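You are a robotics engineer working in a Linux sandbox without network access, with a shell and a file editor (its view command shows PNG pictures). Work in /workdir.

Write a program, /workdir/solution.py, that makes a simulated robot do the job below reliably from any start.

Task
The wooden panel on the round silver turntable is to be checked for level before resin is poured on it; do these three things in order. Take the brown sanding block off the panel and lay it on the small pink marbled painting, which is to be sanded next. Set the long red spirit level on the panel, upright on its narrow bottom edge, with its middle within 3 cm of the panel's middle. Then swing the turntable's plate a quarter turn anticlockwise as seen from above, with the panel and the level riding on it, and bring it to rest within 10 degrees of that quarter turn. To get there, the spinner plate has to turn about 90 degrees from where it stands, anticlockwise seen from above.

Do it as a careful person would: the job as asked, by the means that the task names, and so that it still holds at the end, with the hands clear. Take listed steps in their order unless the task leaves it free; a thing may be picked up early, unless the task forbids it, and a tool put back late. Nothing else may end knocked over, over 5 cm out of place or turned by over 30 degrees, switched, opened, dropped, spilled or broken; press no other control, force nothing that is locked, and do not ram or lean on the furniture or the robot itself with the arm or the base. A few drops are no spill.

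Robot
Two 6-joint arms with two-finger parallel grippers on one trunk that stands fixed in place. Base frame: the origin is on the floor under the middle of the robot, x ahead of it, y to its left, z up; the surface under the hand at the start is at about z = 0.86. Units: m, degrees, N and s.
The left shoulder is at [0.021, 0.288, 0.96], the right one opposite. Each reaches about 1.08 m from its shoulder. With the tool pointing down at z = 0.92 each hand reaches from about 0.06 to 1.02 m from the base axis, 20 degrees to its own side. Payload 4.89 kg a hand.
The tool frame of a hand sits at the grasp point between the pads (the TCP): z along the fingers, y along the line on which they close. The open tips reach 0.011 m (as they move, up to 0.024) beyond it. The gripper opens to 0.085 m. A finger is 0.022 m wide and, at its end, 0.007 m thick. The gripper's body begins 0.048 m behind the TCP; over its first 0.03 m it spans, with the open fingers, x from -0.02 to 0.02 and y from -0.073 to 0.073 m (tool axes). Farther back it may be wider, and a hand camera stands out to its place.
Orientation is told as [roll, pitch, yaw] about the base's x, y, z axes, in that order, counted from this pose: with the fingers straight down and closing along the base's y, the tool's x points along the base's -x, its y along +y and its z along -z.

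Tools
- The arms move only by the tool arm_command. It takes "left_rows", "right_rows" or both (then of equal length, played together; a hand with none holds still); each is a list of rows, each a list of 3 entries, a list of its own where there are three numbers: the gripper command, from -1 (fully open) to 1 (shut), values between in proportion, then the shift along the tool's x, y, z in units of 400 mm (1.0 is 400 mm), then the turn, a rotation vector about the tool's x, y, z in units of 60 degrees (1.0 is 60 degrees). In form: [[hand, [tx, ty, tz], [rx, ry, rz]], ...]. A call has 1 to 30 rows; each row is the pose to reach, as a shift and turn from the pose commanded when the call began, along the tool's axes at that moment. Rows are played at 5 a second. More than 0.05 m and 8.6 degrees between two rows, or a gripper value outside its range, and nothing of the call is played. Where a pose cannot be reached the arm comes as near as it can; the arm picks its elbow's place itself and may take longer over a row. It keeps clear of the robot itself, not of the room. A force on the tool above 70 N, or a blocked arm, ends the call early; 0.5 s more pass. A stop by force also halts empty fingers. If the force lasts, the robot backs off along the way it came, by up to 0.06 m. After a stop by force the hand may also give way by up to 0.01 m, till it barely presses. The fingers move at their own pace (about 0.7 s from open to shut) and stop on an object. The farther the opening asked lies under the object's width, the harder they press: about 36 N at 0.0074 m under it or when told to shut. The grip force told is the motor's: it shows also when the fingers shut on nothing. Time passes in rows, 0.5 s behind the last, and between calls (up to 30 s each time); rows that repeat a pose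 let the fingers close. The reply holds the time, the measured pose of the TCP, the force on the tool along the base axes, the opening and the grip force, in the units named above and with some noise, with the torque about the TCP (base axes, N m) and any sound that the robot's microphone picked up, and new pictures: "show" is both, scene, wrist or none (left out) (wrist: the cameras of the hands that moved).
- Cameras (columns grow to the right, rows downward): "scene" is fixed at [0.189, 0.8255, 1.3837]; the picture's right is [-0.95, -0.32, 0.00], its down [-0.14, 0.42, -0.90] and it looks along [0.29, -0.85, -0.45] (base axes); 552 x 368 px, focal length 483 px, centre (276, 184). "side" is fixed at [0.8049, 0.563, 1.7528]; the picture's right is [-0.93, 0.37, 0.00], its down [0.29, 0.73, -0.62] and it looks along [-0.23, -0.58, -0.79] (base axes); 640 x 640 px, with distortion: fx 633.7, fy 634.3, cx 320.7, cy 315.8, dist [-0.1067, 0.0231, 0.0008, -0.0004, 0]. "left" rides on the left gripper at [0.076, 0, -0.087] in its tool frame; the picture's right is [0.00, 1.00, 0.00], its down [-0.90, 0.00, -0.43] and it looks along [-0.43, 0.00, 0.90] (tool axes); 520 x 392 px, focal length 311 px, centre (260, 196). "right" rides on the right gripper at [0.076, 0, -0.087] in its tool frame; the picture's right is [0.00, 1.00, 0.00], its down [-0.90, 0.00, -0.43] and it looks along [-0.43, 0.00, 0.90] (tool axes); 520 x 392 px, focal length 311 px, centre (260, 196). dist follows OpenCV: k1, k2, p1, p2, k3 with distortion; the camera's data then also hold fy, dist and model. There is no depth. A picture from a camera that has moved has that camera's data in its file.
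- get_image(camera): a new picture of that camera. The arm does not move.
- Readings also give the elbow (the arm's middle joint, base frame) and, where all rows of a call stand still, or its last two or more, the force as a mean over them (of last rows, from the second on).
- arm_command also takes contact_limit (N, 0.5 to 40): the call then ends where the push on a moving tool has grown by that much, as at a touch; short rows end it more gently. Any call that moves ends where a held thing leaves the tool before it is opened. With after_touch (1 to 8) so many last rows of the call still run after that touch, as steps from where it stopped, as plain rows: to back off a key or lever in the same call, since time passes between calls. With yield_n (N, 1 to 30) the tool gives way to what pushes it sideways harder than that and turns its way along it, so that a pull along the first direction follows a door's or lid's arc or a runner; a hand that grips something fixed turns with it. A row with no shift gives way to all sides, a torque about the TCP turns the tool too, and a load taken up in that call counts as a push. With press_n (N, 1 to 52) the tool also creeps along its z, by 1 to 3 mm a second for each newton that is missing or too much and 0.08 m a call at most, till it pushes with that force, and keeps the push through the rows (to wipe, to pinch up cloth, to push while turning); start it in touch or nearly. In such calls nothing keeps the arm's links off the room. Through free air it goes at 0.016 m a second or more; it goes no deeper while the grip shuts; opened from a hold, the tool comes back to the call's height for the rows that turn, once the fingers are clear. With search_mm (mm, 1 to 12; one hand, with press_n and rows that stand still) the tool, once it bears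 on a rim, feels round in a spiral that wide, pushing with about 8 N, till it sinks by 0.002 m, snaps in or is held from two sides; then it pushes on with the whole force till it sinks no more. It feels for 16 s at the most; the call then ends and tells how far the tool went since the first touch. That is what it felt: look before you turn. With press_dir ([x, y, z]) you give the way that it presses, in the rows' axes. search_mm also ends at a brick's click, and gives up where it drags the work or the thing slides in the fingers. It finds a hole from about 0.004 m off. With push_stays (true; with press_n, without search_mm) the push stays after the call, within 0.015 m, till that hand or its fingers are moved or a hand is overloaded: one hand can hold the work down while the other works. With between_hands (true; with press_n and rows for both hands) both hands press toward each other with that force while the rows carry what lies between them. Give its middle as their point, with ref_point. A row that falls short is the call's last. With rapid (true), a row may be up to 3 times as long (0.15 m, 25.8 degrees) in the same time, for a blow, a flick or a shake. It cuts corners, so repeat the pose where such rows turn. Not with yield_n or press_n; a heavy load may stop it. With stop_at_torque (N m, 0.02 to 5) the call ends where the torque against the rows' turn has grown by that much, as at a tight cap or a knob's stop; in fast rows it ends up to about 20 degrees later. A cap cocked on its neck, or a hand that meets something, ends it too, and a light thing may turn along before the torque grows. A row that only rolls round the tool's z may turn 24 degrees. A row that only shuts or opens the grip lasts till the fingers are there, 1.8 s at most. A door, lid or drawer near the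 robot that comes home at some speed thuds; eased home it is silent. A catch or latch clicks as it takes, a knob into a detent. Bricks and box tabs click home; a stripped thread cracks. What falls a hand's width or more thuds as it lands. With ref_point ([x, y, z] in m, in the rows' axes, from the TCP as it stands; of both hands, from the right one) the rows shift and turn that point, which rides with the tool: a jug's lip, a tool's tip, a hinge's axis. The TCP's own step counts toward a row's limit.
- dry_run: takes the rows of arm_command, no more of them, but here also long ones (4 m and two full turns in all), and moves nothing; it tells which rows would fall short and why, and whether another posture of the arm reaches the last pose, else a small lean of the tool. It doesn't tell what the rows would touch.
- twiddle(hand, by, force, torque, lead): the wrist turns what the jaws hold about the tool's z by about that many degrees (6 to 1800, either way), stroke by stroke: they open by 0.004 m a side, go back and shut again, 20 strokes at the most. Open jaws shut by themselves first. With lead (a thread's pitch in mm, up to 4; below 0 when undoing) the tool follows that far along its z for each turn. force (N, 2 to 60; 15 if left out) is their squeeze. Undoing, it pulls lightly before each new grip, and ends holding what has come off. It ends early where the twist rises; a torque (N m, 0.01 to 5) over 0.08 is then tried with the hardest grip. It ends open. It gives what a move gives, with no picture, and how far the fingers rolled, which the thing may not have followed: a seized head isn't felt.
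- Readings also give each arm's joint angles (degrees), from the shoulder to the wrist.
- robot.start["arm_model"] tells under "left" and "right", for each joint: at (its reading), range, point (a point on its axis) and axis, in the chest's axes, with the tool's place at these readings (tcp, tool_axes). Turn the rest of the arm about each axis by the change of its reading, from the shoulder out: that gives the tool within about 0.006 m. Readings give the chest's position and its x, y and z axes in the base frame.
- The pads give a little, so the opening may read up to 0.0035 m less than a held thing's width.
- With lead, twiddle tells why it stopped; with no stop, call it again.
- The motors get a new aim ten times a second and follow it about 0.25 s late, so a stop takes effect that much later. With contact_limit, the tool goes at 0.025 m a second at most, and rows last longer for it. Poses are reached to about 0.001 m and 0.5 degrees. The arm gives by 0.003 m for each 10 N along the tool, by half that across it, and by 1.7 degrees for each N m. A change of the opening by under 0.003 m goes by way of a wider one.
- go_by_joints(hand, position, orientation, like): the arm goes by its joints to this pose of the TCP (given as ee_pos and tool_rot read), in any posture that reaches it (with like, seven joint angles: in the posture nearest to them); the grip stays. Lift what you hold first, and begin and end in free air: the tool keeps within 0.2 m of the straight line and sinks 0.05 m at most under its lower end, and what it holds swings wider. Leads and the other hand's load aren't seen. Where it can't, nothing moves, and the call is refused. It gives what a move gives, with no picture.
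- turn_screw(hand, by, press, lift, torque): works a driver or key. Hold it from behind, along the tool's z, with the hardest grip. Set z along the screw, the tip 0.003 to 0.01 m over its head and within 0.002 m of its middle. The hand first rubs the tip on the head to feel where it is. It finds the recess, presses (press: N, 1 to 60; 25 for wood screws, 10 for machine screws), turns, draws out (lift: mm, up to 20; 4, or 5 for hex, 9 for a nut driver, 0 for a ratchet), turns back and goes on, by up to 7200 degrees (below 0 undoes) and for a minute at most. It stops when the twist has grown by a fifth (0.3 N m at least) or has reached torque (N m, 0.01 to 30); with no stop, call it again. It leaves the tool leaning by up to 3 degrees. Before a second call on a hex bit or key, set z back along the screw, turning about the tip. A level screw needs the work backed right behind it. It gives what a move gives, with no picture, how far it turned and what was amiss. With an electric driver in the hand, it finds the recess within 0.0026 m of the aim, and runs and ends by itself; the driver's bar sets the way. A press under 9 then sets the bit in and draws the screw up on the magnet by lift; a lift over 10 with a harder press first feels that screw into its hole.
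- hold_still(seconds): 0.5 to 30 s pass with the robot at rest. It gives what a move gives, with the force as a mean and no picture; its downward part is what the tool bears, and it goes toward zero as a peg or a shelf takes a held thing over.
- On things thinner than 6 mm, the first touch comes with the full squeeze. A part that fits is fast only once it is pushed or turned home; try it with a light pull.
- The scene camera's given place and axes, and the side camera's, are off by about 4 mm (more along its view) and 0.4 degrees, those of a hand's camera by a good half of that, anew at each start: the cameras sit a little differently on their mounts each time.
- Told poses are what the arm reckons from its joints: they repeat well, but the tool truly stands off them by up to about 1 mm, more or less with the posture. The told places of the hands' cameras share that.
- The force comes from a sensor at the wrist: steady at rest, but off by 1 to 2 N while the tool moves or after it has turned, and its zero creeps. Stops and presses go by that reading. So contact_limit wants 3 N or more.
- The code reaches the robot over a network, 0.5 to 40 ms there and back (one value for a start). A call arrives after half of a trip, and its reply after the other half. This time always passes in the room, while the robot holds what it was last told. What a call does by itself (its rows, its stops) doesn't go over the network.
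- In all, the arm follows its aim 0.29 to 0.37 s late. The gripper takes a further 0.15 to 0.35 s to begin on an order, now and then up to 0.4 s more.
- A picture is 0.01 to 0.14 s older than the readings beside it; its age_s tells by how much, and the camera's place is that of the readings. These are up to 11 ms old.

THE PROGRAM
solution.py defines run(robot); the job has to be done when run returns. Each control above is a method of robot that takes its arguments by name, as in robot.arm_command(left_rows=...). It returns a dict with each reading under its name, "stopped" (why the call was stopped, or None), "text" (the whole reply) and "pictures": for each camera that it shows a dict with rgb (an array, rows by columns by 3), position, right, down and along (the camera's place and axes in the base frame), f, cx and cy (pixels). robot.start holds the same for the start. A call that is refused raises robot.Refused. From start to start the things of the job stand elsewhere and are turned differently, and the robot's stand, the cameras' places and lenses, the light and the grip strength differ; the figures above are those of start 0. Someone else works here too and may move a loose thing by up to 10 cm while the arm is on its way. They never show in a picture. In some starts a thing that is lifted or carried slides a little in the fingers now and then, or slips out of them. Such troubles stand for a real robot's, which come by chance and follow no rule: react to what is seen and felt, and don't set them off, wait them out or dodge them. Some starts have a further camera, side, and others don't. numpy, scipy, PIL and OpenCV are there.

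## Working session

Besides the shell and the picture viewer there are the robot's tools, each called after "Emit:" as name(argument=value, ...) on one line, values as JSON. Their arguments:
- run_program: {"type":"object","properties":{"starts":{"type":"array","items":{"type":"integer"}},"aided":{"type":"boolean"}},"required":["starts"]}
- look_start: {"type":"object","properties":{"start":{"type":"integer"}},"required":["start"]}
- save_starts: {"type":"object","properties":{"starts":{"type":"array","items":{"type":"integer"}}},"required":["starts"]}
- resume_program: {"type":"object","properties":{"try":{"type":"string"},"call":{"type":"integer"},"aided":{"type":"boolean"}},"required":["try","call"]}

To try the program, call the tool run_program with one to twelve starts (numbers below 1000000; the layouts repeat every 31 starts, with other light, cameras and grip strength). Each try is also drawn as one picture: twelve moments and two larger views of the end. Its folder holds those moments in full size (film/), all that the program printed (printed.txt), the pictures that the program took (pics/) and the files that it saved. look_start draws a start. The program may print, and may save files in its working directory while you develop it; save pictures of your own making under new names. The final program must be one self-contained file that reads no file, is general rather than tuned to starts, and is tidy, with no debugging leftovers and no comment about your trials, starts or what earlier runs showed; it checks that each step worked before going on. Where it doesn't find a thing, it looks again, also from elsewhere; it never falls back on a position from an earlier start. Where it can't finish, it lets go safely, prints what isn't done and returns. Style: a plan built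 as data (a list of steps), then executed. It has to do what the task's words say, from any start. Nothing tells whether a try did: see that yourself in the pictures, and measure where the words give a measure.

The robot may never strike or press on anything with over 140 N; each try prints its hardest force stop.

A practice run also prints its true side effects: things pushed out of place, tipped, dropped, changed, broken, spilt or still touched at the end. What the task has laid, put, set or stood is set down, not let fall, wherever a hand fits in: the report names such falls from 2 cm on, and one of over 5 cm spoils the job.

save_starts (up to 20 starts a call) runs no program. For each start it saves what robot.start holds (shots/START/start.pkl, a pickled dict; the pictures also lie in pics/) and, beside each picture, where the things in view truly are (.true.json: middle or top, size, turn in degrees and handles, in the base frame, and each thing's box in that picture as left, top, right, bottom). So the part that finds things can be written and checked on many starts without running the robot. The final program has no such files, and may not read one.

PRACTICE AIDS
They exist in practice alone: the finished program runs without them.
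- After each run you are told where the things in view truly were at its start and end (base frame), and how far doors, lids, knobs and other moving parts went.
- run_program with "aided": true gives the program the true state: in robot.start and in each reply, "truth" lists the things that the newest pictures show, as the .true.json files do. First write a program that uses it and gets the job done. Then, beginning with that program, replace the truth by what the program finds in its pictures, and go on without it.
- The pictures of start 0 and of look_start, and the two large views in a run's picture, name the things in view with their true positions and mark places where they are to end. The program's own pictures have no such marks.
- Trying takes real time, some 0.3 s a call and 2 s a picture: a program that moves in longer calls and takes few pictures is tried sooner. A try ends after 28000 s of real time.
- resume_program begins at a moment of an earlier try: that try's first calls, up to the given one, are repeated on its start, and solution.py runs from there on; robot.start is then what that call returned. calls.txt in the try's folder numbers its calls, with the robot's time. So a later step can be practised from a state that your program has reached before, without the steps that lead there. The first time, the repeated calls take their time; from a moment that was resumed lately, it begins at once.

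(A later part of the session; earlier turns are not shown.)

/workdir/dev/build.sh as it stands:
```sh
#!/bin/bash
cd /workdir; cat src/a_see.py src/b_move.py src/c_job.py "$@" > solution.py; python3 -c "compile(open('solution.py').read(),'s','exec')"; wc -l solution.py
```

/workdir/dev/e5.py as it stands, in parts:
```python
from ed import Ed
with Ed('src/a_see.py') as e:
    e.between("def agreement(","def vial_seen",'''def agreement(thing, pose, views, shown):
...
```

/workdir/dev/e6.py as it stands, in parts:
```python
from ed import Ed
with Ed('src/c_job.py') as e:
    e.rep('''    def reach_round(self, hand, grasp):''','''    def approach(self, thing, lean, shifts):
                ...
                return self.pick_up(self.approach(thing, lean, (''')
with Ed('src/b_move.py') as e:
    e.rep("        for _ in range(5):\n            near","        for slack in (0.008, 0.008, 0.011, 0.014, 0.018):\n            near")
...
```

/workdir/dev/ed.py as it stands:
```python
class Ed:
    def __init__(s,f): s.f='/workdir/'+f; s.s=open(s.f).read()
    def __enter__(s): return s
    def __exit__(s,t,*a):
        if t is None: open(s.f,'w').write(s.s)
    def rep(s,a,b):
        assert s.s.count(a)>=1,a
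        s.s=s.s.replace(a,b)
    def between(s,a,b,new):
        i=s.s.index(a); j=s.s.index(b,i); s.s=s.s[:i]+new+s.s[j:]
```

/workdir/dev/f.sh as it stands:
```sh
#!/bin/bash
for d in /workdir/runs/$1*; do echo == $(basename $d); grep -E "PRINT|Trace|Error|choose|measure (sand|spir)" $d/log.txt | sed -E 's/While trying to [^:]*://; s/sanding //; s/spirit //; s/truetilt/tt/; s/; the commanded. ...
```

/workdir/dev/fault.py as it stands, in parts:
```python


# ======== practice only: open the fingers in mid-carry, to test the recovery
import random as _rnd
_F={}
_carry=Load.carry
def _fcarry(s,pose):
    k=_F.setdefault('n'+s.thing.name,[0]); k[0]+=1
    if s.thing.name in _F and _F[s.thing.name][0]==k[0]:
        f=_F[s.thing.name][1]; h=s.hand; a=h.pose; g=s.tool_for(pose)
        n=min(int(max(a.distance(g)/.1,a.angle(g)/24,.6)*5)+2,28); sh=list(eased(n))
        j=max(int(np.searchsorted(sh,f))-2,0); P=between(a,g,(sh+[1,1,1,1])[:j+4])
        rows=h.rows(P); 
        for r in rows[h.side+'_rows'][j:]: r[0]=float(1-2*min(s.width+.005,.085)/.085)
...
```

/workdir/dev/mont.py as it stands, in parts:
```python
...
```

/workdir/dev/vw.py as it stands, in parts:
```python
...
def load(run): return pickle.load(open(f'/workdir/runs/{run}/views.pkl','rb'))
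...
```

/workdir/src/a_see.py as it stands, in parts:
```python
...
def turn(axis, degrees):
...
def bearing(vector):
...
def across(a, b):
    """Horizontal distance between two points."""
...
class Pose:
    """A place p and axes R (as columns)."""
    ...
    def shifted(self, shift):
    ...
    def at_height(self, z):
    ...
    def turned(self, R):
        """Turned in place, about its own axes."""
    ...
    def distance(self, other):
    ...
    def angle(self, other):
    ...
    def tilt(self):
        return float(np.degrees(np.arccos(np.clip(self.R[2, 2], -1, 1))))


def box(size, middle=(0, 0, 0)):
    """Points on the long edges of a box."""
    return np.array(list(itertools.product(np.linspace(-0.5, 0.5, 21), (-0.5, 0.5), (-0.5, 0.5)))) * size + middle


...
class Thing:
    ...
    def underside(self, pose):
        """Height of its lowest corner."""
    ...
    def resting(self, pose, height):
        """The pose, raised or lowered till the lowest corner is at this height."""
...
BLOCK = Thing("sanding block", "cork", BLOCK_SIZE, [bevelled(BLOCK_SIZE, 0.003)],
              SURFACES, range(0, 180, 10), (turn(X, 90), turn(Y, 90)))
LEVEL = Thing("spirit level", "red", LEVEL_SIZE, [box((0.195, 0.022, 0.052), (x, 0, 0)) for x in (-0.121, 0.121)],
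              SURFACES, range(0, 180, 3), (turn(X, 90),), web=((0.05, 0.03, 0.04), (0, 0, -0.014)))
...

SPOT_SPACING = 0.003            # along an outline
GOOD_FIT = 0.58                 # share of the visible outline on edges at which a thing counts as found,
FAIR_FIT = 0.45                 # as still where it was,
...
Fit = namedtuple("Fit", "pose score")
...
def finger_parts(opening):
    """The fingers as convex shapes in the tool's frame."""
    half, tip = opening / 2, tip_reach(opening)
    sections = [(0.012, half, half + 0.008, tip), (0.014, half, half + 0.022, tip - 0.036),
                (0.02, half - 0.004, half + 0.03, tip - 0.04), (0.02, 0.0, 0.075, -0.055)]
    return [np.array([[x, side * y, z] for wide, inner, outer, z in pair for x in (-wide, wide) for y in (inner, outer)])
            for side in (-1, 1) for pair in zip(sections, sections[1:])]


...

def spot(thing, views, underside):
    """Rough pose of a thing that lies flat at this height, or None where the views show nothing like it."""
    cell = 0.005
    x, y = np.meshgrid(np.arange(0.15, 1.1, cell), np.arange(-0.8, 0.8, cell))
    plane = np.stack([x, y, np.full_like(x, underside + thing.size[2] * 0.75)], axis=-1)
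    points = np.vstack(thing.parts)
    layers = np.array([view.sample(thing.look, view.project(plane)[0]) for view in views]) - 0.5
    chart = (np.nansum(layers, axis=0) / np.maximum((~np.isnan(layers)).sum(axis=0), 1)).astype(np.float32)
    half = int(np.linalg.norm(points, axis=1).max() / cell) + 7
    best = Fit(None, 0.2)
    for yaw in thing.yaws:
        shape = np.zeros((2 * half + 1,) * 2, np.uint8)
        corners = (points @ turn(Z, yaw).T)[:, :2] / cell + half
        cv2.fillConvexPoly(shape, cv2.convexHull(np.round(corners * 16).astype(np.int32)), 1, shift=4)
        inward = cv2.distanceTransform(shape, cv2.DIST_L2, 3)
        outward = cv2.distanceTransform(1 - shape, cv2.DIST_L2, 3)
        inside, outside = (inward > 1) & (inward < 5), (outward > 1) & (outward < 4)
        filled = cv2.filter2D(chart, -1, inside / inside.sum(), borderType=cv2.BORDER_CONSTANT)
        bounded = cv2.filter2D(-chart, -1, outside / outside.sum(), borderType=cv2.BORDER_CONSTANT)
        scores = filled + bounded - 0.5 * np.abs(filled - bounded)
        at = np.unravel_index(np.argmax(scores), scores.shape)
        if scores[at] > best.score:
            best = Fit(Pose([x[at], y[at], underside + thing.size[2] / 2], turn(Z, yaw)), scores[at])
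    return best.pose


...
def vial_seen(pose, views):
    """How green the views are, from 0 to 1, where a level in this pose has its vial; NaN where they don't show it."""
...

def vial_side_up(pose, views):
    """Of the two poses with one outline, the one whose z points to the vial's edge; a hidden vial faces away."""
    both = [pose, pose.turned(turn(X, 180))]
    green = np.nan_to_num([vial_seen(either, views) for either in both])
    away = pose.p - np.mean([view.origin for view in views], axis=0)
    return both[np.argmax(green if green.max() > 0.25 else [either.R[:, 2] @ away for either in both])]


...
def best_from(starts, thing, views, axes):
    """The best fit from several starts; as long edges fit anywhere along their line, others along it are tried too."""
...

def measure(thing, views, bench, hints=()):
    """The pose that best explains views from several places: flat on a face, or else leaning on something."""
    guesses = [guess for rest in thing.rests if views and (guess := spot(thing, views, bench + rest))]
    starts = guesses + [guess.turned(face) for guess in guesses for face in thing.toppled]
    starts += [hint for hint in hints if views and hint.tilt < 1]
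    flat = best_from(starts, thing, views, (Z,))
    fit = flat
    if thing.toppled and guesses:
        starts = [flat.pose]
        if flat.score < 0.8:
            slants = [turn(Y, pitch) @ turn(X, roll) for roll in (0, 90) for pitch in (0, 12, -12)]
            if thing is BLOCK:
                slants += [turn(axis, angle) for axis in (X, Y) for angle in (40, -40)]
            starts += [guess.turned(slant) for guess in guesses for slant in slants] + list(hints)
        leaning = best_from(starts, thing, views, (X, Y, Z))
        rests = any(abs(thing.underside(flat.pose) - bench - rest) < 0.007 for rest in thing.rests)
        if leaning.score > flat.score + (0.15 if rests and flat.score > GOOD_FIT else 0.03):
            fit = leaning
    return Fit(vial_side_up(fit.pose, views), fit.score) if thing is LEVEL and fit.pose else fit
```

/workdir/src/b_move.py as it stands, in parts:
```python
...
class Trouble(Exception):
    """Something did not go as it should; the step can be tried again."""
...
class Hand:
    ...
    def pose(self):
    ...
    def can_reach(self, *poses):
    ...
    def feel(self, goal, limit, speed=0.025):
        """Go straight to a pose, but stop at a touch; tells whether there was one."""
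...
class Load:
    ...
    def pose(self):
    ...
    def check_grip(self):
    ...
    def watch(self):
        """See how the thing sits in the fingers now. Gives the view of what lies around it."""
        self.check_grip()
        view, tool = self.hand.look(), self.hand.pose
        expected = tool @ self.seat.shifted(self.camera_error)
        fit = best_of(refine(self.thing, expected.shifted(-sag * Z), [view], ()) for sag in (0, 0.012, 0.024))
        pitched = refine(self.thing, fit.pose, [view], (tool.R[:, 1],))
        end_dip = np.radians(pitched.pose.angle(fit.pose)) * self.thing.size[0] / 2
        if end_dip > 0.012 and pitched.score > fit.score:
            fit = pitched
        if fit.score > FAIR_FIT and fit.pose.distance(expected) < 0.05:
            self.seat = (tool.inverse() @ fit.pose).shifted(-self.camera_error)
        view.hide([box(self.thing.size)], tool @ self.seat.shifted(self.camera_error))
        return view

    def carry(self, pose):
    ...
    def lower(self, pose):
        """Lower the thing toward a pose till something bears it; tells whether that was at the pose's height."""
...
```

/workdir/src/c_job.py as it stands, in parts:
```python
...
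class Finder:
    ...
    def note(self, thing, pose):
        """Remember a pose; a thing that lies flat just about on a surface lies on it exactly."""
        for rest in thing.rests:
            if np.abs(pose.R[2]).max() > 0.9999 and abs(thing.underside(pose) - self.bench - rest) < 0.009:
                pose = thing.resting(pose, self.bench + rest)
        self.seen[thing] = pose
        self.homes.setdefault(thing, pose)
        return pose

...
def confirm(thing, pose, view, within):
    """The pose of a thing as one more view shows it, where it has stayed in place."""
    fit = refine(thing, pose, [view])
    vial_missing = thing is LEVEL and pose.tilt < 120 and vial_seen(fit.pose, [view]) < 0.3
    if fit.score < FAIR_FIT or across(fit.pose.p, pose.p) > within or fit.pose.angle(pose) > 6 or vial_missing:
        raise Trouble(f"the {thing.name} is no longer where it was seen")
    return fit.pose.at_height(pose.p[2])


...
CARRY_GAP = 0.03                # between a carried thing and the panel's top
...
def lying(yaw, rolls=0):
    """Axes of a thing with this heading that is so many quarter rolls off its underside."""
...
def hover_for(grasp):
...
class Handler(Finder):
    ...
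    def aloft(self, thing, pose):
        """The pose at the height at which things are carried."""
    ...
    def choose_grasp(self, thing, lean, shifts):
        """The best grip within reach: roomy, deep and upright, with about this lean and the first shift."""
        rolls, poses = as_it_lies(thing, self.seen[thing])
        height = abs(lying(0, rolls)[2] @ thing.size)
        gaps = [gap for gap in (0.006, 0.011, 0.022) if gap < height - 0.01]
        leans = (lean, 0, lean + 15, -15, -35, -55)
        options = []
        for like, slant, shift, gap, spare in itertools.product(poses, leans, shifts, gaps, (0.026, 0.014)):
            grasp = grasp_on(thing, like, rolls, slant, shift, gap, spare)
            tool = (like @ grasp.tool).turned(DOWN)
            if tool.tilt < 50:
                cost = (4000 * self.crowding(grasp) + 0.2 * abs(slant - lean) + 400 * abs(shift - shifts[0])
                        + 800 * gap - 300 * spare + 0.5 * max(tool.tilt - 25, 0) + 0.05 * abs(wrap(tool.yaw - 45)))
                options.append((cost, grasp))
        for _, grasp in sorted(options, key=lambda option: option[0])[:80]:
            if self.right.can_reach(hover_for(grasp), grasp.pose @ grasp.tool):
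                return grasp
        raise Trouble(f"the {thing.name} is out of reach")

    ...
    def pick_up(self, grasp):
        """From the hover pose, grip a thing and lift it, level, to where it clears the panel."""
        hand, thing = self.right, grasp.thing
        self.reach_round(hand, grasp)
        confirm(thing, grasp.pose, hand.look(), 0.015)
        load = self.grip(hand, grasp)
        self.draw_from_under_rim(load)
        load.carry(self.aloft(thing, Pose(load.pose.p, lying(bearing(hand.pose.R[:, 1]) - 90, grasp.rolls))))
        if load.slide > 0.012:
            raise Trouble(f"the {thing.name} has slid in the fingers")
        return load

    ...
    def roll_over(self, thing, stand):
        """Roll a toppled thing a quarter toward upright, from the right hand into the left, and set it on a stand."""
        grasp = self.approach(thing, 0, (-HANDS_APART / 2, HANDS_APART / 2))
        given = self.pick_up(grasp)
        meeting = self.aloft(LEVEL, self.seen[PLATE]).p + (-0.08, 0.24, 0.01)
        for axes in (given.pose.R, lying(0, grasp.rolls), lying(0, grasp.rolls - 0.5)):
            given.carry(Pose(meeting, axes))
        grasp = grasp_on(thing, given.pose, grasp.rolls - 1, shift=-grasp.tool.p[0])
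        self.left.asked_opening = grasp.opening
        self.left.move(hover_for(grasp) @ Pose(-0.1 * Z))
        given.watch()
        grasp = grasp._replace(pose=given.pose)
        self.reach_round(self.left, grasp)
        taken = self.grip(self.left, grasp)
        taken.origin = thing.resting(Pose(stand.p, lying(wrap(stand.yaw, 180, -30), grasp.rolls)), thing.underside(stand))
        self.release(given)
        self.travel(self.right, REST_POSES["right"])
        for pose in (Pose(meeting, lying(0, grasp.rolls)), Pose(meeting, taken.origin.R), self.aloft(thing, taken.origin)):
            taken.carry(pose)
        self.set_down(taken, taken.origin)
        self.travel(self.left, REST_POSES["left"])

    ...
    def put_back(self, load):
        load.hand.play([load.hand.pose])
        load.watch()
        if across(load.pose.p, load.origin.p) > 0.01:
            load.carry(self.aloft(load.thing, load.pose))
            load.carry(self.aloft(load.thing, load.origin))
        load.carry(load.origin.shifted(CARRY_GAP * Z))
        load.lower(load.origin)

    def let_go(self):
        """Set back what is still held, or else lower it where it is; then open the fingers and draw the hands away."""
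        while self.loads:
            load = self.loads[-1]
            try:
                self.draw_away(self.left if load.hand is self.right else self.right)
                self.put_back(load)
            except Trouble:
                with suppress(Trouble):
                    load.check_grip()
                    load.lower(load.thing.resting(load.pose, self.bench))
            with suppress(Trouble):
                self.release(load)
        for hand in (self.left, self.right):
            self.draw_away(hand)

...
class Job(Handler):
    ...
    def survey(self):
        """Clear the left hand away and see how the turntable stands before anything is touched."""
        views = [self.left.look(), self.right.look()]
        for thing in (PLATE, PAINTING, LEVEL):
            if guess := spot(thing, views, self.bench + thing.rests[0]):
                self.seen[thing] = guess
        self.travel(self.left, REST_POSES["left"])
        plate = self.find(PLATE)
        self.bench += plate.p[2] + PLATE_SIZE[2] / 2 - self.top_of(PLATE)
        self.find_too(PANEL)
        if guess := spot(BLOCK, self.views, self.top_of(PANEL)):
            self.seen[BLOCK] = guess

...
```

```bash
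cd /workdir && for d in runs/00[2-6]*; do grep -H -B1 -A3 -iE "leaves|left the|slip|lost" $d/log.txt 2>/dev/null | sed 's#runs/##; s#/log.txt##' | cut -c1-230; done | head -60; cat runs/00[5-8]*/log.txt | grep -E "watch" | awk '{for(i=1;i<=NF;i++) if($i=="slide" && $(i+1)>8) print}' | cut -c1-110 | head -40
```

```text
006_start13- 84  101.4    mv r 2 [0.4001, 0.1719, 0.8899] [0.3, 0.4, 90.4] F [-1.1, -0.5, 0.0] w 0.0221 27.6 []
006_start13: 86  103.6    mv r 8 [0.4, 0.1721, 0.9994] [0.2, 0.4, 90.4] F [-0.2, 0.0, -0.2] w 0.0 22.1 [('stopped in row 8 (right hand)', 'the held thing left the tool; the commanded pose is now the measured o')]
006_start13: 86  103.6 PRINT While trying to stand the spirit level on the panel: stopped in row 8 (right hand): the held thing left the tool; the commanded pose is now the measured one.
006_start13- 87  104.4    mv r 1 [0.4, 0.1721, 0.9994] [0.2, 0.4, 90.4] F [-0.2, 0.0, -0.4] w 0.0 21.5 []
006_start13- 87  104.4 !! watch Trouble('the spirit level is not in the fingers')
006_start13- 88  106.1    mv r 2 [0.4, 0.1721, 0.9994] [0.2, 0.4, 90.4] F [-0.4, 0.1, -0.1] w 0.04 0.0 []
006_start15- 67   80.8    mv r 2 [0.4334, 0.1808, 0.8891] [0.1, -0.3, 90.0] F [-1.1, 0.2, 3.9] w 0.0221 43.7 []
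006_start15: 69   83.4    mv r 8 [0.433, 0.1805, 1.001] [0.0, -0.3, 90.0] F [0.0, -0.1, -0.1] w 0.0 31.6 [('stopped in row 8 (right hand)', 'the held thing left the tool; the commanded pose is now the measured o')]
006_start15: 69   83.4 PRINT While trying to stand the spirit level on the panel: stopped in row 8 (right hand): the held thing left the tool; the commanded pose is now the measured one.
006_start15- 70   84.2    mv r 1 [0.4331, 0.1805, 1.0009] [0.0, -0.3, 90.0] F [0.0, -0.4, -0.3] w 0.0 32.3 []
006_start15- 70   84.2 !! watch Trouble('the spirit level is not in the fingers')
006_start15- 71   85.8    mv r 2 [0.4331, 0.1805, 1.001] [0.0, -0.3, 90.0] F [-0.1, 0.0, -0.1] w 0.04 0.0 []
--
006_start15-105  128.9    mv r 2 [0.4623, 0.2058, 0.8843] [1.8, -0.1, -90.3] F [-0.3, -0.6, 0.0] w 0.0524 43.4 []
006_start15:107  131.6    mv r 8 [0.4625, 0.2059, 0.9987] [0.2, -0.1, -90.3] F [0.2, -0.2, -0.3] w 0.0 35.2 [('stopped in row 8 (right hand)', 'the held thing left the tool; the commanded pose is now the measured o')]
006_start15:107  131.6 !! roll_over Trouble('stopped in row 8 (right hand): the held thing left the tool; the commanded pose is now the measured one')
006_start15:107  131.6 PRINT While trying to stand the spirit level on the panel: stopped in row 8 (right hand): the held thing left the tool; the commanded pose is now the measured one.
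006_start15-108  132.4    mv r 1 [0.4625, 0.2059, 0.9986] [0.2, -0.1, -90.3] F [-0.1, 0.0, -0.4] w 0.0 35.2 []
006_start15-108  132.4 !! watch Trouble('the spirit level is not in the fingers')
006_start15-109  134.2    mv r 2 [0.4625, 0.2059, 0.9986] [0.2, -0.1, -90.3] F [-0.2, 0.0, -0.5] w 0.0708 0.1 []
 83  101.8 watch [28] slide 10.5 pitch 0.0 ERR [-1, -2, -1] y0.5 truetilt 0
 85  106.3 watch [29] slide 9.9 pitch 0.0 ERR [-1, -1, -1] y0.0 truetilt 0
 87  108.1 watch [30] slide 9.8 pitch 0.0 ERR [-2, -1, 0] y0.0 truetilt 0
 89  110.8 watch [31] slide 9.3 pitch 0.0 ERR [-2, -1, 0] y0.0 truetilt 0
121  145.5 watch [39] slide 13.5 pitch 0.0 ERR [-1, 0, -1] y0.7 truetilt 0
123  150.3 watch [40] slide 13.6 pitch 0.0 ERR [0, 0, -1] y0.6 truetilt 0
125  155.2 watch [41] slide 17.8 pitch 0.0 ERR [0, 0, 0] y0.3 truetilt 0
127  156.8 watch [42] slide 17.4 pitch 0.0 ERR [0, 0, 0] y-0.2 truetilt 0
129  159.4 watch [43] slide 16.8 pitch 0.0 ERR [0, 0, 1] y-0.2 truetilt 0
 34   36.7 watch [12] slide 11.5 pitch 0.0 ERR [2, 1, 0] y-0.6 truetilt 3
 36   40.6 watch [13] slide 11.2 pitch 0.0 ERR [2, 1, 1] y-0.6 truetilt 3
 38   43.0 watch [14] slide 10.8 pitch 0.0 ERR [2, 1, 0] y-0.1 truetilt 2
168  223.7 watch [55] slide 12.5 pitch 0.0 ERR [0, 0, -4] y-0.6 truetilt 5
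170  226.8 watch [56] slide 12.4 pitch 0.0 ERR [0, 0, -4] y-0.1 truetilt 5
172  232.3 watch [57] slide 12.0 pitch 0.0 ERR [0, 0, -4] y-1.1 truetilt 4
198  272.0 watch [65] slide 8.8 pitch 0.0 ERR [-1, 1, -1] y-0.1 truetilt 0
200  277.4 watch [66] slide 13.2 pitch 0.0 ERR [0, 1, -1] y-0.0 truetilt 0
202  282.3 watch [67] slide 12.5 pitch 0.0 ERR [2, 1, -1] y-0.5 truetilt 0
204  284.0 watch [68] slide 12.1 pitch 0.0 ERR [1, 0, -1] y-0.0 truetilt 0
206  286.7 watch [69] slide 11.5 pitch 0.0 ERR [1, 1, 0] y-0.0 truetilt 0
109  131.8 watch [34] slide 45.2 pitch 16.5 ERR [41, -101, 22] y-0.7 truetilt 13
111  134.2 watch [35] slide 46.0 pitch 16.5 ERR [41, -103, 25] y0.0 truetilt 15
113  138.0 watch [36] slide 42.8 pitch 16.5 ERR [2, -109, -3] y0.2 truetilt 1
115  140.2 watch [37] slide 41.3 pitch 16.5 ERR [2, -106, -2] y0.2 truetilt 1
117  141.9 watch [38] slide 40.8 pitch 16.5 ERR [0, -104, -2] y-0.3 truetilt 1
119  144.7 watch [39] slide 40.1 pitch 16.5 ERR [1, -105, 0] y-0.3 truetilt 0
337  444.9 watch [99] slide 28.7 pitch 0.0 ERR [1, 2, 1] y-0.5 truetilt 0
339  445.9 watch [100] slide 28.7 pitch 0.0 ERR [1, 2, 1] y-0.5 truetilt 0
341  447.6 watch [101] slide 28.3 pitch 0.0 ERR [1, 1, 1] y-0.5 truetilt 0
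343  449.4 watch [102] slide 27.6 pitch 0.0 ERR [0, 1, 1] y-0.5 truetilt 0
345  452.1 watch [103] slide 27.6 pitch 0.0 ERR [0, 1, 2] y-0.5 truetilt 0
444  604.4 watch [133] slide 9.2 pitch 0.0 ERR [0, -5, -2] y0.1 truetilt 4
146  181.5 watch [45] slide 25.4 pitch 15.0 ERR [62, -107, 34] y-0.4 truetilt 16
148  183.4 watch [46] slide 34.8 pitch 24.5 ERR [66, -117, 59] y-0.4 truetilt 25
150  187.1 watch [47] slide 34.8 pitch 24.5 ERR [1, -138, 38] y0.2 truetilt 20
152  189.2 watch [48] slide 44.6 pitch 31.0 ERR [0, -161, 12] y-0.2 truetilt 5
154  191.2 watch [49] slide 46.4 pitch 31.0 ERR [1, -165, 6] y0.2 truetilt 2
156  193.9 watch [50] slide 45.6 pitch 31.0 ERR [0, -163, -2] y-0.2 truetilt 0
 78   93.5 watch [24] slide 11.6 pitch 0.0 ERR [1, 2, -4] y0.6 truetilt 7
 80   95.0 watch [25] slide 13.5 pitch 0.0 ERR [2, 3, -6] y-0.3 truetilt 7
```

```bash
cd /workdir && python3 dev/vw.py 008_start43 35 36 37
```

```text
(no output)
```

View /workdir/dev/v.png

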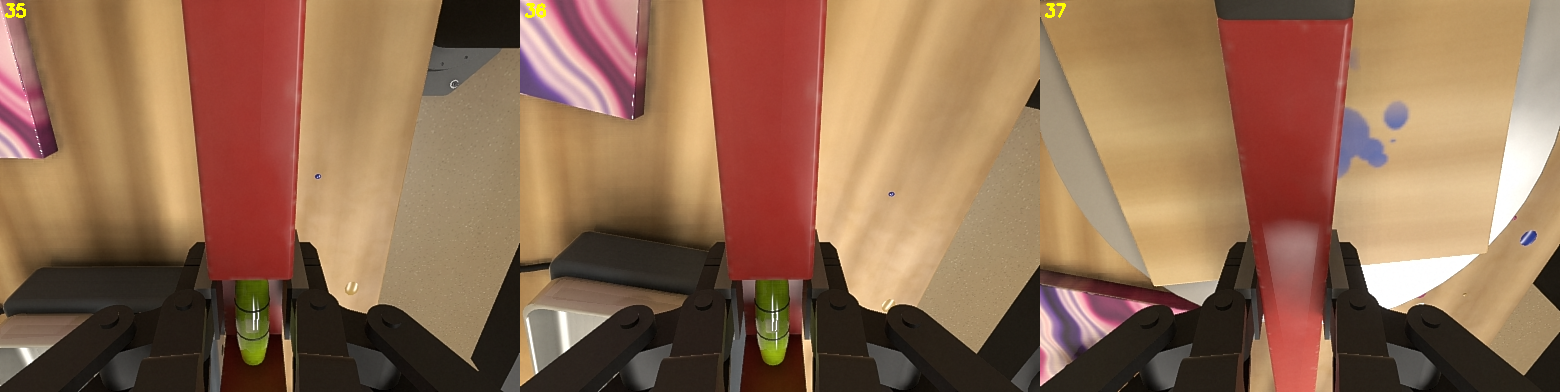

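```bash
cd /workdir && cp -r src bak/src_008 && cd dev && cat > e7.py <<'EOF'
from ed import Ed
with Ed('src/a_see.py') as e:
    e.rep('''        return float(np.degrees(np.arccos(np.clip(self.R[2, 2], -1, 1))))
''','''        return float(np.degrees(np.arccos(np.clip(self.R[2, 2], -1, 1))))

    @property
    def flat(self):
        """Whether one of its axes is upright."""
        return np.abs(self.R[2]).max() > 0.9999
''')
    e.rep('''    return [np.array([[x, side * y, z] for wide, inner, outer, z in pair for x in (-wide, wide) for y in (inner, outer)])
            for side in (-1, 1) for pair in zip(sections, sections[1:])]
''','''    parts = [np.array([[x, y, z] for wide, inner, outer, z in pair for x in (-wide, wide) for y in (inner, outer)])
             for pair in zip(sections, sections[1:])]
    return parts + [part * (1, -1, 1) for part in parts]
''')
    e.rep('''def spot(thing, views, underside):
    """Rough pose of a thing that lies flat at this height, or None where the views show nothing like it."""
''','''def spot(thing, views, underside, within=0.25):
    """Rough pose of a thing that lies flat at this height, near where the views are aimed; or None."""
''')
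    e.rep('''    points = np.vstack(thing.parts)
    layers''','''    aim = np.mean([view.origin + BEST_RANGE * view.axes[2] for view in views], axis=0)
    near = np.hypot(x - aim[0], y - aim[1]) < within + thing.size[0] / 2
    points = np.vstack(thing.parts)
    layers''')
    e.rep("scores = filled + bounded - 0.5 * np.abs(filled - bounded)","scores = near * (filled + bounded - 0.5 * np.abs(filled - bounded))")
    e.rep('''SPOT_SPACING = 0.003 ''','''BEST_RANGE = 0.38               # from a hand's camera to what it looks at
SPOT_SPACING = 0.003 ''')
    e.rep('''def vial_side_up(''','''def vial_missing(thing, pose, view):
    """Whether the thing in this pose would show a vial where the view has none."""
    return thing is LEVEL and pose.R[:, 2] @ (view.origin - pose.p) > 0 and vial_seen(pose, [view]) < 0.2


def vial_side_up(''')
    i=e.s.index('def measure(')
    e.s=e.s[:i]+'''def measure(thing, views, bench, hints=()):
    """The pose that best explains views from several places: flat on a face, or else leaning on something."""
    if not views:
        return Fit(None, 0.0)
    guesses = [guess for rest in thing.rests if (guess := spot(thing, views, bench + rest))]
    starts = guesses + [guess.turned(face) for guess in guesses for face in thing.toppled]
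    fit = best_from(starts + [hint for hint in hints if hint.flat], thing, views, (Z,))
    if thing.toppled:
        starts = [fit.pose] if fit.pose else []
        if fit.score < 0.8:
            slants = [turn(Y, pitch) @ turn(X, roll) for roll in (0, 90) for pitch in (0, 12, -12)]
            if thing is BLOCK:
                slants += [turn(axis, angle) for axis in (X, Y) for angle in (40, -40)] + [turn(Y, 90)]
            starts += [guess.turned(slant) for guess in guesses for slant in slants] + list(hints)
        leaning = best_from(starts, thing, views, (X, Y, Z))
        rests = fit.score > GOOD_FIT and np.abs(thing.underside(fit.pose) - np.add(bench, thing.rests)).min() < 0.007
        if leaning.score > fit.score + (0.15 if rests else 0.03):
            fit = leaning
    return Fit(vial_side_up(fit.pose, views), fit.score) if thing is LEVEL and fit.pose else fit
'''
    e.rep("(turn(X, 90), turn(Y, 90)))","(turn(X, 90), turn(Y, 90), turn(Z, 90) @ turn(Y, 90)))")
with Ed('src/b_move.py') as e:
    e.rep('''        if fit.score > FAIR_FIT and fit.pose.distance(expected) < 0.05:
''','''        if vial_missing(self.thing, fit.pose, view):
            raise Trouble(f"the {self.thing.name} has slid far along in the fingers")
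        if fit.score > FAIR_FIT and fit.pose.distance(expected) < 0.05:
''')
with Ed('src/c_job.py') as e:
    e.rep('''    vial_missing = thing is LEVEL and pose.tilt < 120 and vial_seen(fit.pose, [view]) < 0.3
    if fit.score < FAIR_FIT or across(fit.pose.p, pose.p) > within or fit.pose.angle(pose) > 6 or vial_missing:
''','''    moved = across(fit.pose.p, pose.p) > within or fit.pose.angle(pose) > 6
    if fit.score < FAIR_FIT or moved or vial_missing(thing, fit.pose, view):
''')
    e.rep("if np.abs(pose.R[2]).max() > 0.9999 and abs","if pose.flat and abs")
    e.rep("if guess := spot(thing, views, self.bench + thing.rests[0]):","if guess := spot(thing, views, self.bench + thing.rests[0], within=np.inf):")
    e.rep('''            if self.right.can_reach(hover_for(grasp), grasp.pose @ grasp.tool):
''','''            lifted = self.aloft(thing, grasp.pose) @ grasp.tool
            if self.right.can_reach(hover_for(grasp), grasp.pose @ grasp.tool, lifted):
''')
    e.rep('''grip a thing and lift it, level, to where''','''grip a thing and lift it to where''')
    e.rep('''load.carry(self.aloft(thing, Pose(load.pose.p, lying(bearing(hand.pose.R[:, 1]) - 90, grasp.rolls))))''','''load.carry(self.aloft(thing, load.pose))''')
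    e.rep("for axes in (given.pose.R, lying(0","for axes in (lying(given.pose.yaw, grasp.rolls), lying(0")
    e.rep('''        load.carry(load.origin.shifted(CARRY_GAP * Z))
''','')
    e.rep('''                with suppress(Trouble):
                    load.check_grip()
                    load.lower(load.thing.resting(load.pose, self.bench))
''','''                if load.hand.opening > 0.003:
                    load.hand.feel(load.hand.pose.at_height(self.bench), limit=5)
''')
EOF
python3 e7.py && python3 replay.py '008_start[34][08]' block && time python3 replay.py '006'
```

```text
sanding block 71 scores [0.   0.   0.64] err95 [ 3.5 10.9 11.4] t 2.2
    008_start38 [16, 17, 18] 0.61 [-1.  2. -1.] yaw 1 tilt 90/90
    008_start38 [20, 21] 0.59 [-1.  0.  1.] yaw -1 tilt 90/90
    008_start38 [22, 23, 24] 0.00 [0. 0. 0.] yaw 0 tilt 0/0
    008_start38 [26, 27] 0.61 [-1.  1.  1.] yaw -0 tilt 90/90
    008_start38 [28, 29, 30] 0.00 [0. 0. 0.] yaw 0 tilt 0/0
    008_start38 [49, 50] 0.63 [-1.  1.  0.] yaw -1 tilt 90/90
    008_start38 [51, 52, 53] 0.00 [0. 0. 0.] yaw 0 tilt 0/0
    008_start38 [55, 56] 0.60 [-1.  0.  2.] yaw -1 tilt 90/90
    008_start38 [57, 58, 59] 0.00 [0. 0. 0.] yaw 0 tilt 0/0
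    008_start38 [78, 79] 0.63 [-1.  1.  1.] yaw -1 tilt 90/90
    008_start38 [80, 81, 82] 0.00 [0. 0. 0.] yaw 0 tilt 0/0
    008_start38 [84, 85] 0.63 [-1.  1.  1.] yaw -1 tilt 90/90
    008_start38 [86, 87, 88] 0.00 [0. 0. 0.] yaw 0 tilt 0/0
    008_start38 [90, 91] 0.61 [-1.  0.  2.] yaw -1 tilt 90/90
    008_start38 [92, 93, 94] 0.00 [0. 0. 0.] yaw 0 tilt 0/0
    008_start38 [104, 105] 0.58 [-1.  1.  1.] yaw -2 tilt 90/90
    008_start38 [106, 107, 108] 0.00 [0. 0. 0.] yaw 0 tilt 0/0
    008_start38 [110, 111] 0.62 [-1.  1.  1.] yaw -1 tilt 90/90
    008_start38 [113, 114] 0.57 [-2.  1.  2.] yaw -2 tilt 90/90
    008_start38 [125, 126] 0.65 [-2.  0.  2.] yaw -2 tilt 90/90
    008_start38 [133, 134] 0.63 [-1.  1.  1.] yaw -1 tilt 90/90
    008_start38 [136, 137] 0.61 [-1.  1.  1.] yaw -1 tilt 90/90
    008_start38 [138, 139, 140] 0.49 [ 82. 922. -12.] yaw 10 tilt 23/90
    008_start38 [143, 144] 0.61 [-1.  1.  1.] yaw -1 tilt 90/90
    008_start38 [145, 146, 147] 0.00 [0. 0. 0.] yaw 0 tilt 0/0
    008_start38 [149, 150] 0.62 [-1.  1.  1.] yaw -1 tilt 90/90
    008_start38 [151, 152, 153] 0.00 [0. 0. 0.] yaw 0 tilt 0/0
    008_start38 [155, 156] 0.65 [-1.  0.  2.] yaw -1 tilt 90/90
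    008_start38 [157, 158, 159] 0.00 [0. 0. 0.] yaw 0 tilt 0/0
    008_start40 [20, 21, 22] 0.00 [0. 0. 0.] yaw 0 tilt 0/0
    008_start40 [29, 30, 31] 0.28 [131. 335. -47.] yaw 12 tilt 34/95
    008_start40 [50, 51] 0.64 [  4. -11. -10.] yaw 31 tilt 93/94
    008_start40 [53, 54] 0.00 [0. 0. 0.] yaw 0 tilt 0/0
    008_start40 [56, 57] 0.78 [ 1. -1. -0.] yaw 4 tilt 93/94
    008_start40 [64, 65, 66] 0.00 [0. 0. 0.] yaw 0 tilt 0/0
    008_start40 [67, 68, 69] 0.51 [162. 903. -23.] yaw -10 tilt 16/94
    008_start40 [72, 73] 0.55 [-1.  9.  8.] yaw 3 tilt 86/94
    008_start40 [86, 87] 0.64 [  3. -10. -12.] yaw 27 tilt 93/94
    008_start40 [88, 89, 90] 0.75 [ 1. -0. -1.] yaw -3 tilt 95/94
    008_start40 [100, 101] 0.66 [  3. -10. -11.] yaw 25 tilt 93/93
    008_start40 [102, 103, 104] 0.75 [ 1. -1. -1.] yaw -3 tilt 94/93
    008_start40 [114, 115] 0.64 [  3. -11. -11.] yaw 25 tilt 93/93
plate 24 scores [0.84 0.86 0.91] err95 [4.2 3.5 4.5] t 0.3
panel 84 scores [0.55 0.68 0.89] err95 [4.8 4.  5.4] t 0.9
    006_start15 [72, 73, 74] 0.65 [-0. -0. -5.] yaw 0 tilt 0/0
    006_start18 [35, 36, 37] 0.55 [-1.  1. -5.] yaw -0 tilt 0/0
    006_start4 [32, 33, 34] 0.59 [ 2.  2. -4.] yaw -0 tilt 0/0
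painting 43 scores [0.81 0.86 0.92] err95 [3.2 3.4 4.2] t 0.6
sanding block 46 scores [0.8  0.81 0.89] err95 [4.7 3.9 4.5] t 2.8
spirit level 77 scores [0.81 0.84 0.91] err95 [3.8 3.4 3.3] t 6.1
real	2m39.657s
user	5m4.413s
sys	0m2.374s
```

```bash
cd /workdir && bash dev/build.sh dev/hooks.py dev/fault.py
```

```text
1171 solution.py
```

Emit:
run_program(starts=[38,40,43,44,45,46,47,48], aided=true)

```text
start 38: the program ran to its end; ended at 426 s after 378 calls; force stops 0; side effects: none; picture: runs/009_start38/film.png
truly, at the start (base frame, m): sanding block middle [0.65, -0.24, 0.957], turned -90.0 degrees; small painting middle [0.745, 0.047, 0.869], turned -13.0 degrees; spirit level middle [0.467, -0.032, 0.886], turned -90.0 degrees; wood panel middle [0.65, -0.24, 0.933], turned -160.0 degrees; spinner plate middle [0.65, -0.24, 0.918], turned to 0.0 degrees (shut 0.0, open 360.0); bottle warmer dial middle [0.541, 0.288, 0.891], turned to 0.0 degrees (shut 0.0, open 90.0); paint spinner middle [0.65, -0.24, 0.885], turned -160.0 degrees; masking tape middle [0.51, -0.52, 0.872], turned -90.0 degrees; bottle warmer middle [0.63, 0.35, 0.902], turned -90.0 degrees; bottle warmer plug middle [0.888, 0.26, 1.03], turned -90.0 degrees; bottle warmer cord middle [0.826, 0.28, 0.894]
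truly, at the end (base frame, m): sanding block middle [0.747, 0.05, 0.893], turned -100.0 degrees; small painting middle [0.745, 0.047, 0.869], turned -13.0 degrees; spirit level middle [0.652, -0.236, 0.968], turned 111.0 degrees; wood panel middle [0.65, -0.24, 0.933], turned -68.0 degrees; spinner plate middle [0.65, -0.24, 0.918], turned to 91.7 degrees (shut 0.0, open 360.0); masking tape middle [0.51, -0.52, 0.872], turned -90.0 degrees; paint spinner middle [0.65, -0.24, 0.885], turned -160.0 degrees
truly, parts that move: spinner plate turns from 0 (shut) to 360 (open) degrees: 0 at the start, -0.1 to 91.7 on the way, 91.7 at the end; bottle warmer dial turns from 0 (shut) to 90 (open) degrees: 0 at the start, 0 to 0 on the way, 0 at the end

start 40: the program ran to its end; ended at 413 s after 281 calls; force stops 0; side effects: none; picture: runs/009_start40/film.png
truly, at the start (base frame, m): sanding block middle [0.65, -0.19, 0.957], turned -90.0 degrees; small painting middle [0.616, 0.096, 0.869], turned 1.0 degrees; spirit level middle [0.434, 0.227, 0.886], turned -90.0 degrees; wood panel middle [0.65, -0.19, 0.933], turned -160.0 degrees; spinner plate middle [0.65, -0.19, 0.918], turned to 0.0 degrees (shut 0.0, open 360.0); bottle warmer dial middle [0.541, 0.338, 0.891], turned to 0.0 degrees (shut 0.0, open 90.0); paint spinner middle [0.65, -0.19, 0.885], turned -160.0 degrees; bottle warmer middle [0.63, 0.4, 0.902], turned -90.0 degrees; masking tape middle [0.51, -0.47, 0.872], turned -90.0 degrees; bottle warmer plug middle [0.888, 0.31, 1.03], turned -90.0 degrees; bottle warmer cord middle [0.826, 0.33, 0.894]
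truly, at the end (base frame, m): sanding block middle [0.628, 0.094, 0.893], turned -135.0 degrees; small painting middle [0.616, 0.096, 0.869], turned 1.0 degrees; spirit level middle [0.651, -0.188, 0.968], turned 109.0 degrees; wood panel middle [0.65, -0.19, 0.933], turned -71.0 degrees; spinner plate middle [0.65, -0.19, 0.918], turned to 89.4 degrees (shut 0.0, open 360.0); masking tape middle [0.51, -0.47, 0.872], turned -90.0 degrees; paint spinner middle [0.65, -0.19, 0.885], turned -160.0 degrees
truly, parts that move: spinner plate turns from 0 (shut) to 360 (open) degrees: 0 at the start, 0 to 89.5 on the way, 89.4 at the end; bottle warmer dial turns from 0 (shut) to 90 (open) degrees: 0 at the start, 0 to 0 on the way, 0 at the end

start 43: the program ran to its end; ended at 279 s after 213 calls; force stops 0; side effects: none; picture: runs/009_start43/film.png
truly, at the start (base frame, m): sanding block middle [0.65, -0.24, 0.957], turned -90.0 degrees; small painting middle [0.763, 0.048, 0.869], turned -2.0 degrees; spirit level middle [0.515, 0.158, 0.886], turned -90.0 degrees; wood panel middle [0.65, -0.24, 0.933], turned -160.0 degrees; spinner plate middle [0.65, -0.24, 0.918], turned to 0.0 degrees (shut 0.0, open 360.0); bottle warmer dial middle [0.541, 0.288, 0.891], turned to 0.0 degrees (shut 0.0, open 90.0); bottle warmer middle [0.63, 0.35, 0.902], turned -90.0 degrees; bottle warmer plug middle [0.888, 0.26, 1.03], turned -90.0 degrees; paint spinner middle [0.65, -0.24, 0.885], turned -160.0 degrees; masking tape middle [0.51, -0.52, 0.872], turned -90.0 degrees; bottle warmer cord middle [0.826, 0.28, 0.894]; charm mould middle [0.455, 0.47, 0.869], turned -90.0 degrees; ultraviolet lamp plug middle [0.888, 0.58, 1.03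], turned -90.0 degrees
truly, at the end (base frame, m): sanding block middle [0.765, 0.044, 0.893], turned -147.0 degrees; small painting middle [0.763, 0.048, 0.869], turned -2.0 degrees; spirit level middle [0.655, -0.237, 0.968], turned -66.0 degrees; wood panel middle [0.65, -0.24, 0.933], turned -67.0 degrees; spinner plate middle [0.65, -0.24, 0.918], turned to 92.7 degrees (shut 0.0, open 360.0); masking tape middle [0.51, -0.52, 0.872], turned -90.0 degrees; paint spinner middle [0.65, -0.24, 0.885], turned -160.0 degrees
truly, parts that move: spinner plate turns from 0 (shut) to 360 (open) degrees: 0 at the start, -1.1 to 92.7 on the way, 92.7 at the end; bottle warmer dial turns from 0 (shut) to 90 (open) degrees: 0 at the start, 0 to 0.3 on the way, 0.2 at the end

start 44: the program ran to its end; ended at 317 s after 233 calls; force stops 0; side effects: none; picture: runs/009_start44/film.png
truly, at the start (base frame, m): sanding block middle [0.6, -0.14, 0.957], turned -90.0 degrees; small painting middle [0.686, 0.174, 0.869], turned 48.0 degrees; spirit level middle [0.4, 0.173, 0.886], turned -90.0 degrees; wood panel middle [0.6, -0.14, 0.933], turned -160.0 degrees; spinner plate middle [0.6, -0.14, 0.918], turned to 0.0 degrees (shut 0.0, open 360.0); paint spinner middle [0.6, -0.14, 0.885], turned -160.0 degrees; bottle warmer dial middle [0.491, 0.388, 0.891], turned to 0.0 degrees (shut 0.0, open 90.0); bottle warmer plug middle [0.838, 0.36, 1.03], turned -90.0 degrees; bottle warmer middle [0.58, 0.45, 0.902], turned -90.0 degrees; masking tape middle [0.46, -0.42, 0.872], turned -90.0 degrees; bottle warmer cord middle [0.776, 0.38, 0.894]
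truly, at the end (base frame, m): sanding block middle [0.687, 0.176, 0.893], turned -136.0 degrees; small painting middle [0.686, 0.174, 0.869], turned 48.0 degrees; spirit level middle [0.598, -0.137, 0.968], turned -70.0 degrees; wood panel middle [0.6, -0.14, 0.933], turned -69.0 degrees; spinner plate middle [0.6, -0.14, 0.918], turned to 91.0 degrees (shut 0.0, open 360.0); masking tape middle [0.46, -0.42, 0.872], turned -90.0 degrees; paint spinner middle [0.6, -0.14, 0.885], turned -160.0 degrees
truly, parts that move: spinner plate turns from 0 (shut) to 360 (open) degrees: 0 at the start, 0 to 91.3 on the way, 91 at the end; bottle warmer dial turns from 0 (shut) to 90 (open) degrees: 0 at the start, 0 to 0 on the way, 0 at the end

start 45: the program ran to its end; ended at 616 s after 538 calls; force stops 0; side effects: level tipped; picture: runs/009_start45/film.png
truly, at the start (base frame, m): sanding block middle [0.65, -0.19, 0.957], turned -90.0 degrees; small painting middle [0.613, 0.065, 0.869], turned 85.0 degrees; spirit level middle [0.457, 0.006, 0.886], turned -90.0 degrees; wood panel middle [0.65, -0.19, 0.933], turned -160.0 degrees; spinner plate middle [0.65, -0.19, 0.918], turned to 0.0 degrees (shut 0.0, open 360.0); bottle warmer dial middle [0.541, 0.338, 0.891], turned to 0.0 degrees (shut 0.0, open 90.0); bottle warmer middle [0.63, 0.4, 0.902], turned -90.0 degrees; bottle warmer plug middle [0.888, 0.31, 1.03], turned -90.0 degrees; paint spinner middle [0.65, -0.19, 0.885], turned -160.0 degrees; masking tape middle [0.51, -0.47, 0.872], turned -90.0 degrees; bottle warmer cord middle [0.826, 0.33, 0.894]; charm mould middle [0.455, 0.52, 0.869], turned -90.0 degrees
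truly, at the end (base frame, m): sanding block middle [0.653, 0.109, 0.892], turned -126.0 degrees; small painting middle [0.613, 0.065, 0.869], turned 85.0 degrees; spirit level middle [0.607, 0.033, 0.888], turned -26.0 degrees; wood panel middle [0.65, -0.19, 0.933], turned 143.0 degrees; spinner plate middle [0.65, -0.19, 0.918], turned to -56.7 degrees (shut 0.0, open 360.0); masking tape middle [0.51, -0.47, 0.872], turned -90.0 degrees; paint spinner middle [0.65, -0.19, 0.885], turned -160.0 degrees
truly, parts that move: spinner plate turns from 0 (shut) to 360 (open) degrees: 0 at the start, -56.7 to 0.9 on the way, -56.7 at the end; bottle warmer dial turns from 0 (shut) to 90 (open) degrees: 0 at the start, 0 to 0 on the way, 0 at the end

start 46: the program ran to its end; ended at 283 s after 199 calls; force stops 0; side effects: none; picture: runs/009_start46/film.png
truly, at the start (base frame, m): sanding block middle [0.65, -0.19, 0.957], turned -90.0 degrees; small painting middle [0.654, 0.107, 0.869], turned -25.0 degrees; spirit level middle [0.433, 0.179, 0.886], turned -90.0 degrees; wood panel middle [0.65, -0.19, 0.933], turned -160.0 degrees; spinner plate middle [0.65, -0.19, 0.918], turned to 0.0 degrees (shut 0.0, open 360.0); bottle warmer middle [0.63, 0.4, 0.902], turned -90.0 degrees; bottle warmer plug middle [0.888, 0.31, 1.03], turned -90.0 degrees; bottle warmer dial middle [0.541, 0.338, 0.891], turned to 0.0 degrees (shut 0.0, open 90.0); bottle warmer cord middle [0.826, 0.33, 0.894]; paint spinner middle [0.65, -0.19, 0.885], turned -160.0 degrees; charm mould middle [0.455, 0.52, 0.869], turned -90.0 degrees; ultraviolet lamp key middle [0.6, 0.66, 0.958], slid to -0.0 (shut 0.0, open 0.003); masking tape middle [0.51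, -0.47, 0.872], turned -90.0 degrees; ultraviolet lamp plug middle [0.888, 0.63, 1.03], turned -90.0 degrees
truly, at the end (base frame, m): 
truly, parts that move: spinner plate turns from 0 (shut) to 360 (open) degrees: 0 at the start, -0.1 to 0 on the way, -0.1 at the end; bottle warmer dial turns from 0 (shut) to 90 (open) degrees: 0 at the start, 0 to 0 on the way, 0 at the end; ultraviolet lamp key slides from 0 (shut) to 3 (open) mm: -0 at the start, -0 to -0 on the way, -0 at the end

start 47: the program ran to its end; ended at 319 s after 245 calls; force stops 0; side effects: none; picture: runs/009_start47/film.png
truly, at the start (base frame, m): sanding block middle [0.6, -0.14, 0.957], turned -90.0 degrees; small painting middle [0.673, 0.232, 0.869], turned -91.0 degrees; spirit level middle [0.378, 0.12, 0.886], turned -90.0 degrees; wood panel middle [0.6, -0.14, 0.933], turned -160.0 degrees; spinner plate middle [0.6, -0.14, 0.918], turned to 0.0 degrees (shut 0.0, open 360.0); bottle warmer dial middle [0.491, 0.388, 0.891], turned to 0.0 degrees (shut 0.0, open 90.0); paint spinner middle [0.6, -0.14, 0.885], turned -160.0 degrees; bottle warmer middle [0.58, 0.45, 0.902], turned -90.0 degrees; bottle warmer plug middle [0.838, 0.36, 1.03], turned -90.0 degrees; bottle warmer cord middle [0.776, 0.38, 0.894]; masking tape middle [0.46, -0.42, 0.872], turned -90.0 degrees; charm mould middle [0.405, 0.57, 0.869], turned -90.0 degrees; ultraviolet lamp key middle [0.55, 0.71, 0.958], slid to -0.0 (shut 0.0, open 0.003)
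truly, at the end (base frame, m): sanding block middle [0.671, 0.233, 0.893], turned 51.0 degrees; small painting middle [0.673, 0.231, 0.869], turned -91.0 degrees; spirit level middle [0.599, -0.138, 0.968], turned -71.0 degrees; wood panel middle [0.6, -0.14, 0.933], turned -71.0 degrees; spinner plate middle [0.6, -0.14, 0.918], turned to 88.7 degrees (shut 0.0, open 360.0); masking tape middle [0.46, -0.42, 0.872], turned -90.0 degrees; paint spinner middle [0.6, -0.14, 0.885], turned -160.0 degrees
truly, parts that move: spinner plate turns from 0 (shut) to 360 (open) degrees: 0 at the start, 0 to 88.7 on the way, 88.7 at the end; bottle warmer dial turns from 0 (shut) to 90 (open) degrees: 0 at the start, 0 to 0 on the way, 0 at the end; ultraviolet lamp key slides from 0 (shut) to 3 (open) mm: -0 at the start, -0 to -0 on the way, -0 at the end

start 48: the program ran to its end; ended at 285 s after 203 calls; force stops 0; side effects: none; picture: runs/009_start48/film.png
truly, at the start (base frame, m): sanding block middle [0.65, -0.19, 0.957], turned -90.0 degrees; small painting middle [0.639, 0.103, 0.869], turned 30.0 degrees; spirit level middle [0.444, 0.18, 0.886], turned -90.0 degrees; wood panel middle [0.65, -0.19, 0.933], turned -160.0 degrees; spinner plate middle [0.65, -0.19, 0.918], turned to 0.0 degrees (shut 0.0, open 360.0); bottle warmer dial middle [0.541, 0.338, 0.891], turned to 0.0 degrees (shut 0.0, open 90.0); paint spinner middle [0.65, -0.19, 0.885], turned -160.0 degrees; bottle warmer middle [0.63, 0.4, 0.902], turned -90.0 degrees; masking tape middle [0.51, -0.47, 0.872], turned -90.0 degrees; bottle warmer plug middle [0.888, 0.31, 1.03], turned -90.0 degrees; bottle warmer cord middle [0.826, 0.33, 0.894]; charm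 mould middle [0.455, 0.52, 0.869], turned -90.0 degrees
truly, at the end (base frame, m): sanding block middle [0.638, 0.101, 0.893], turned -138.0 degrees; small painting middle [0.639, 0.103, 0.869], turned 30.0 degrees; spirit level middle [0.651, -0.187, 0.968], turned -72.0 degrees; wood panel middle [0.65, -0.19, 0.933], turned -72.0 degrees; spinner plate middle [0.65, -0.19, 0.918], turned to 88.2 degrees (shut 0.0, open 360.0); masking tape middle [0.51, -0.47, 0.872], turned -90.0 degrees; paint spinner middle [0.65, -0.19, 0.885], turned -160.0 degrees
truly, parts that move: spinner plate turns from 0 (shut) to 360 (open) degrees: 0 at the start, -0.3 to 88.3 on the way, 88.2 at the end; bottle warmer dial turns from 0 (shut) to 90 (open) degrees: 0 at the start, 0 to 0 on the way, 0 at the end
```

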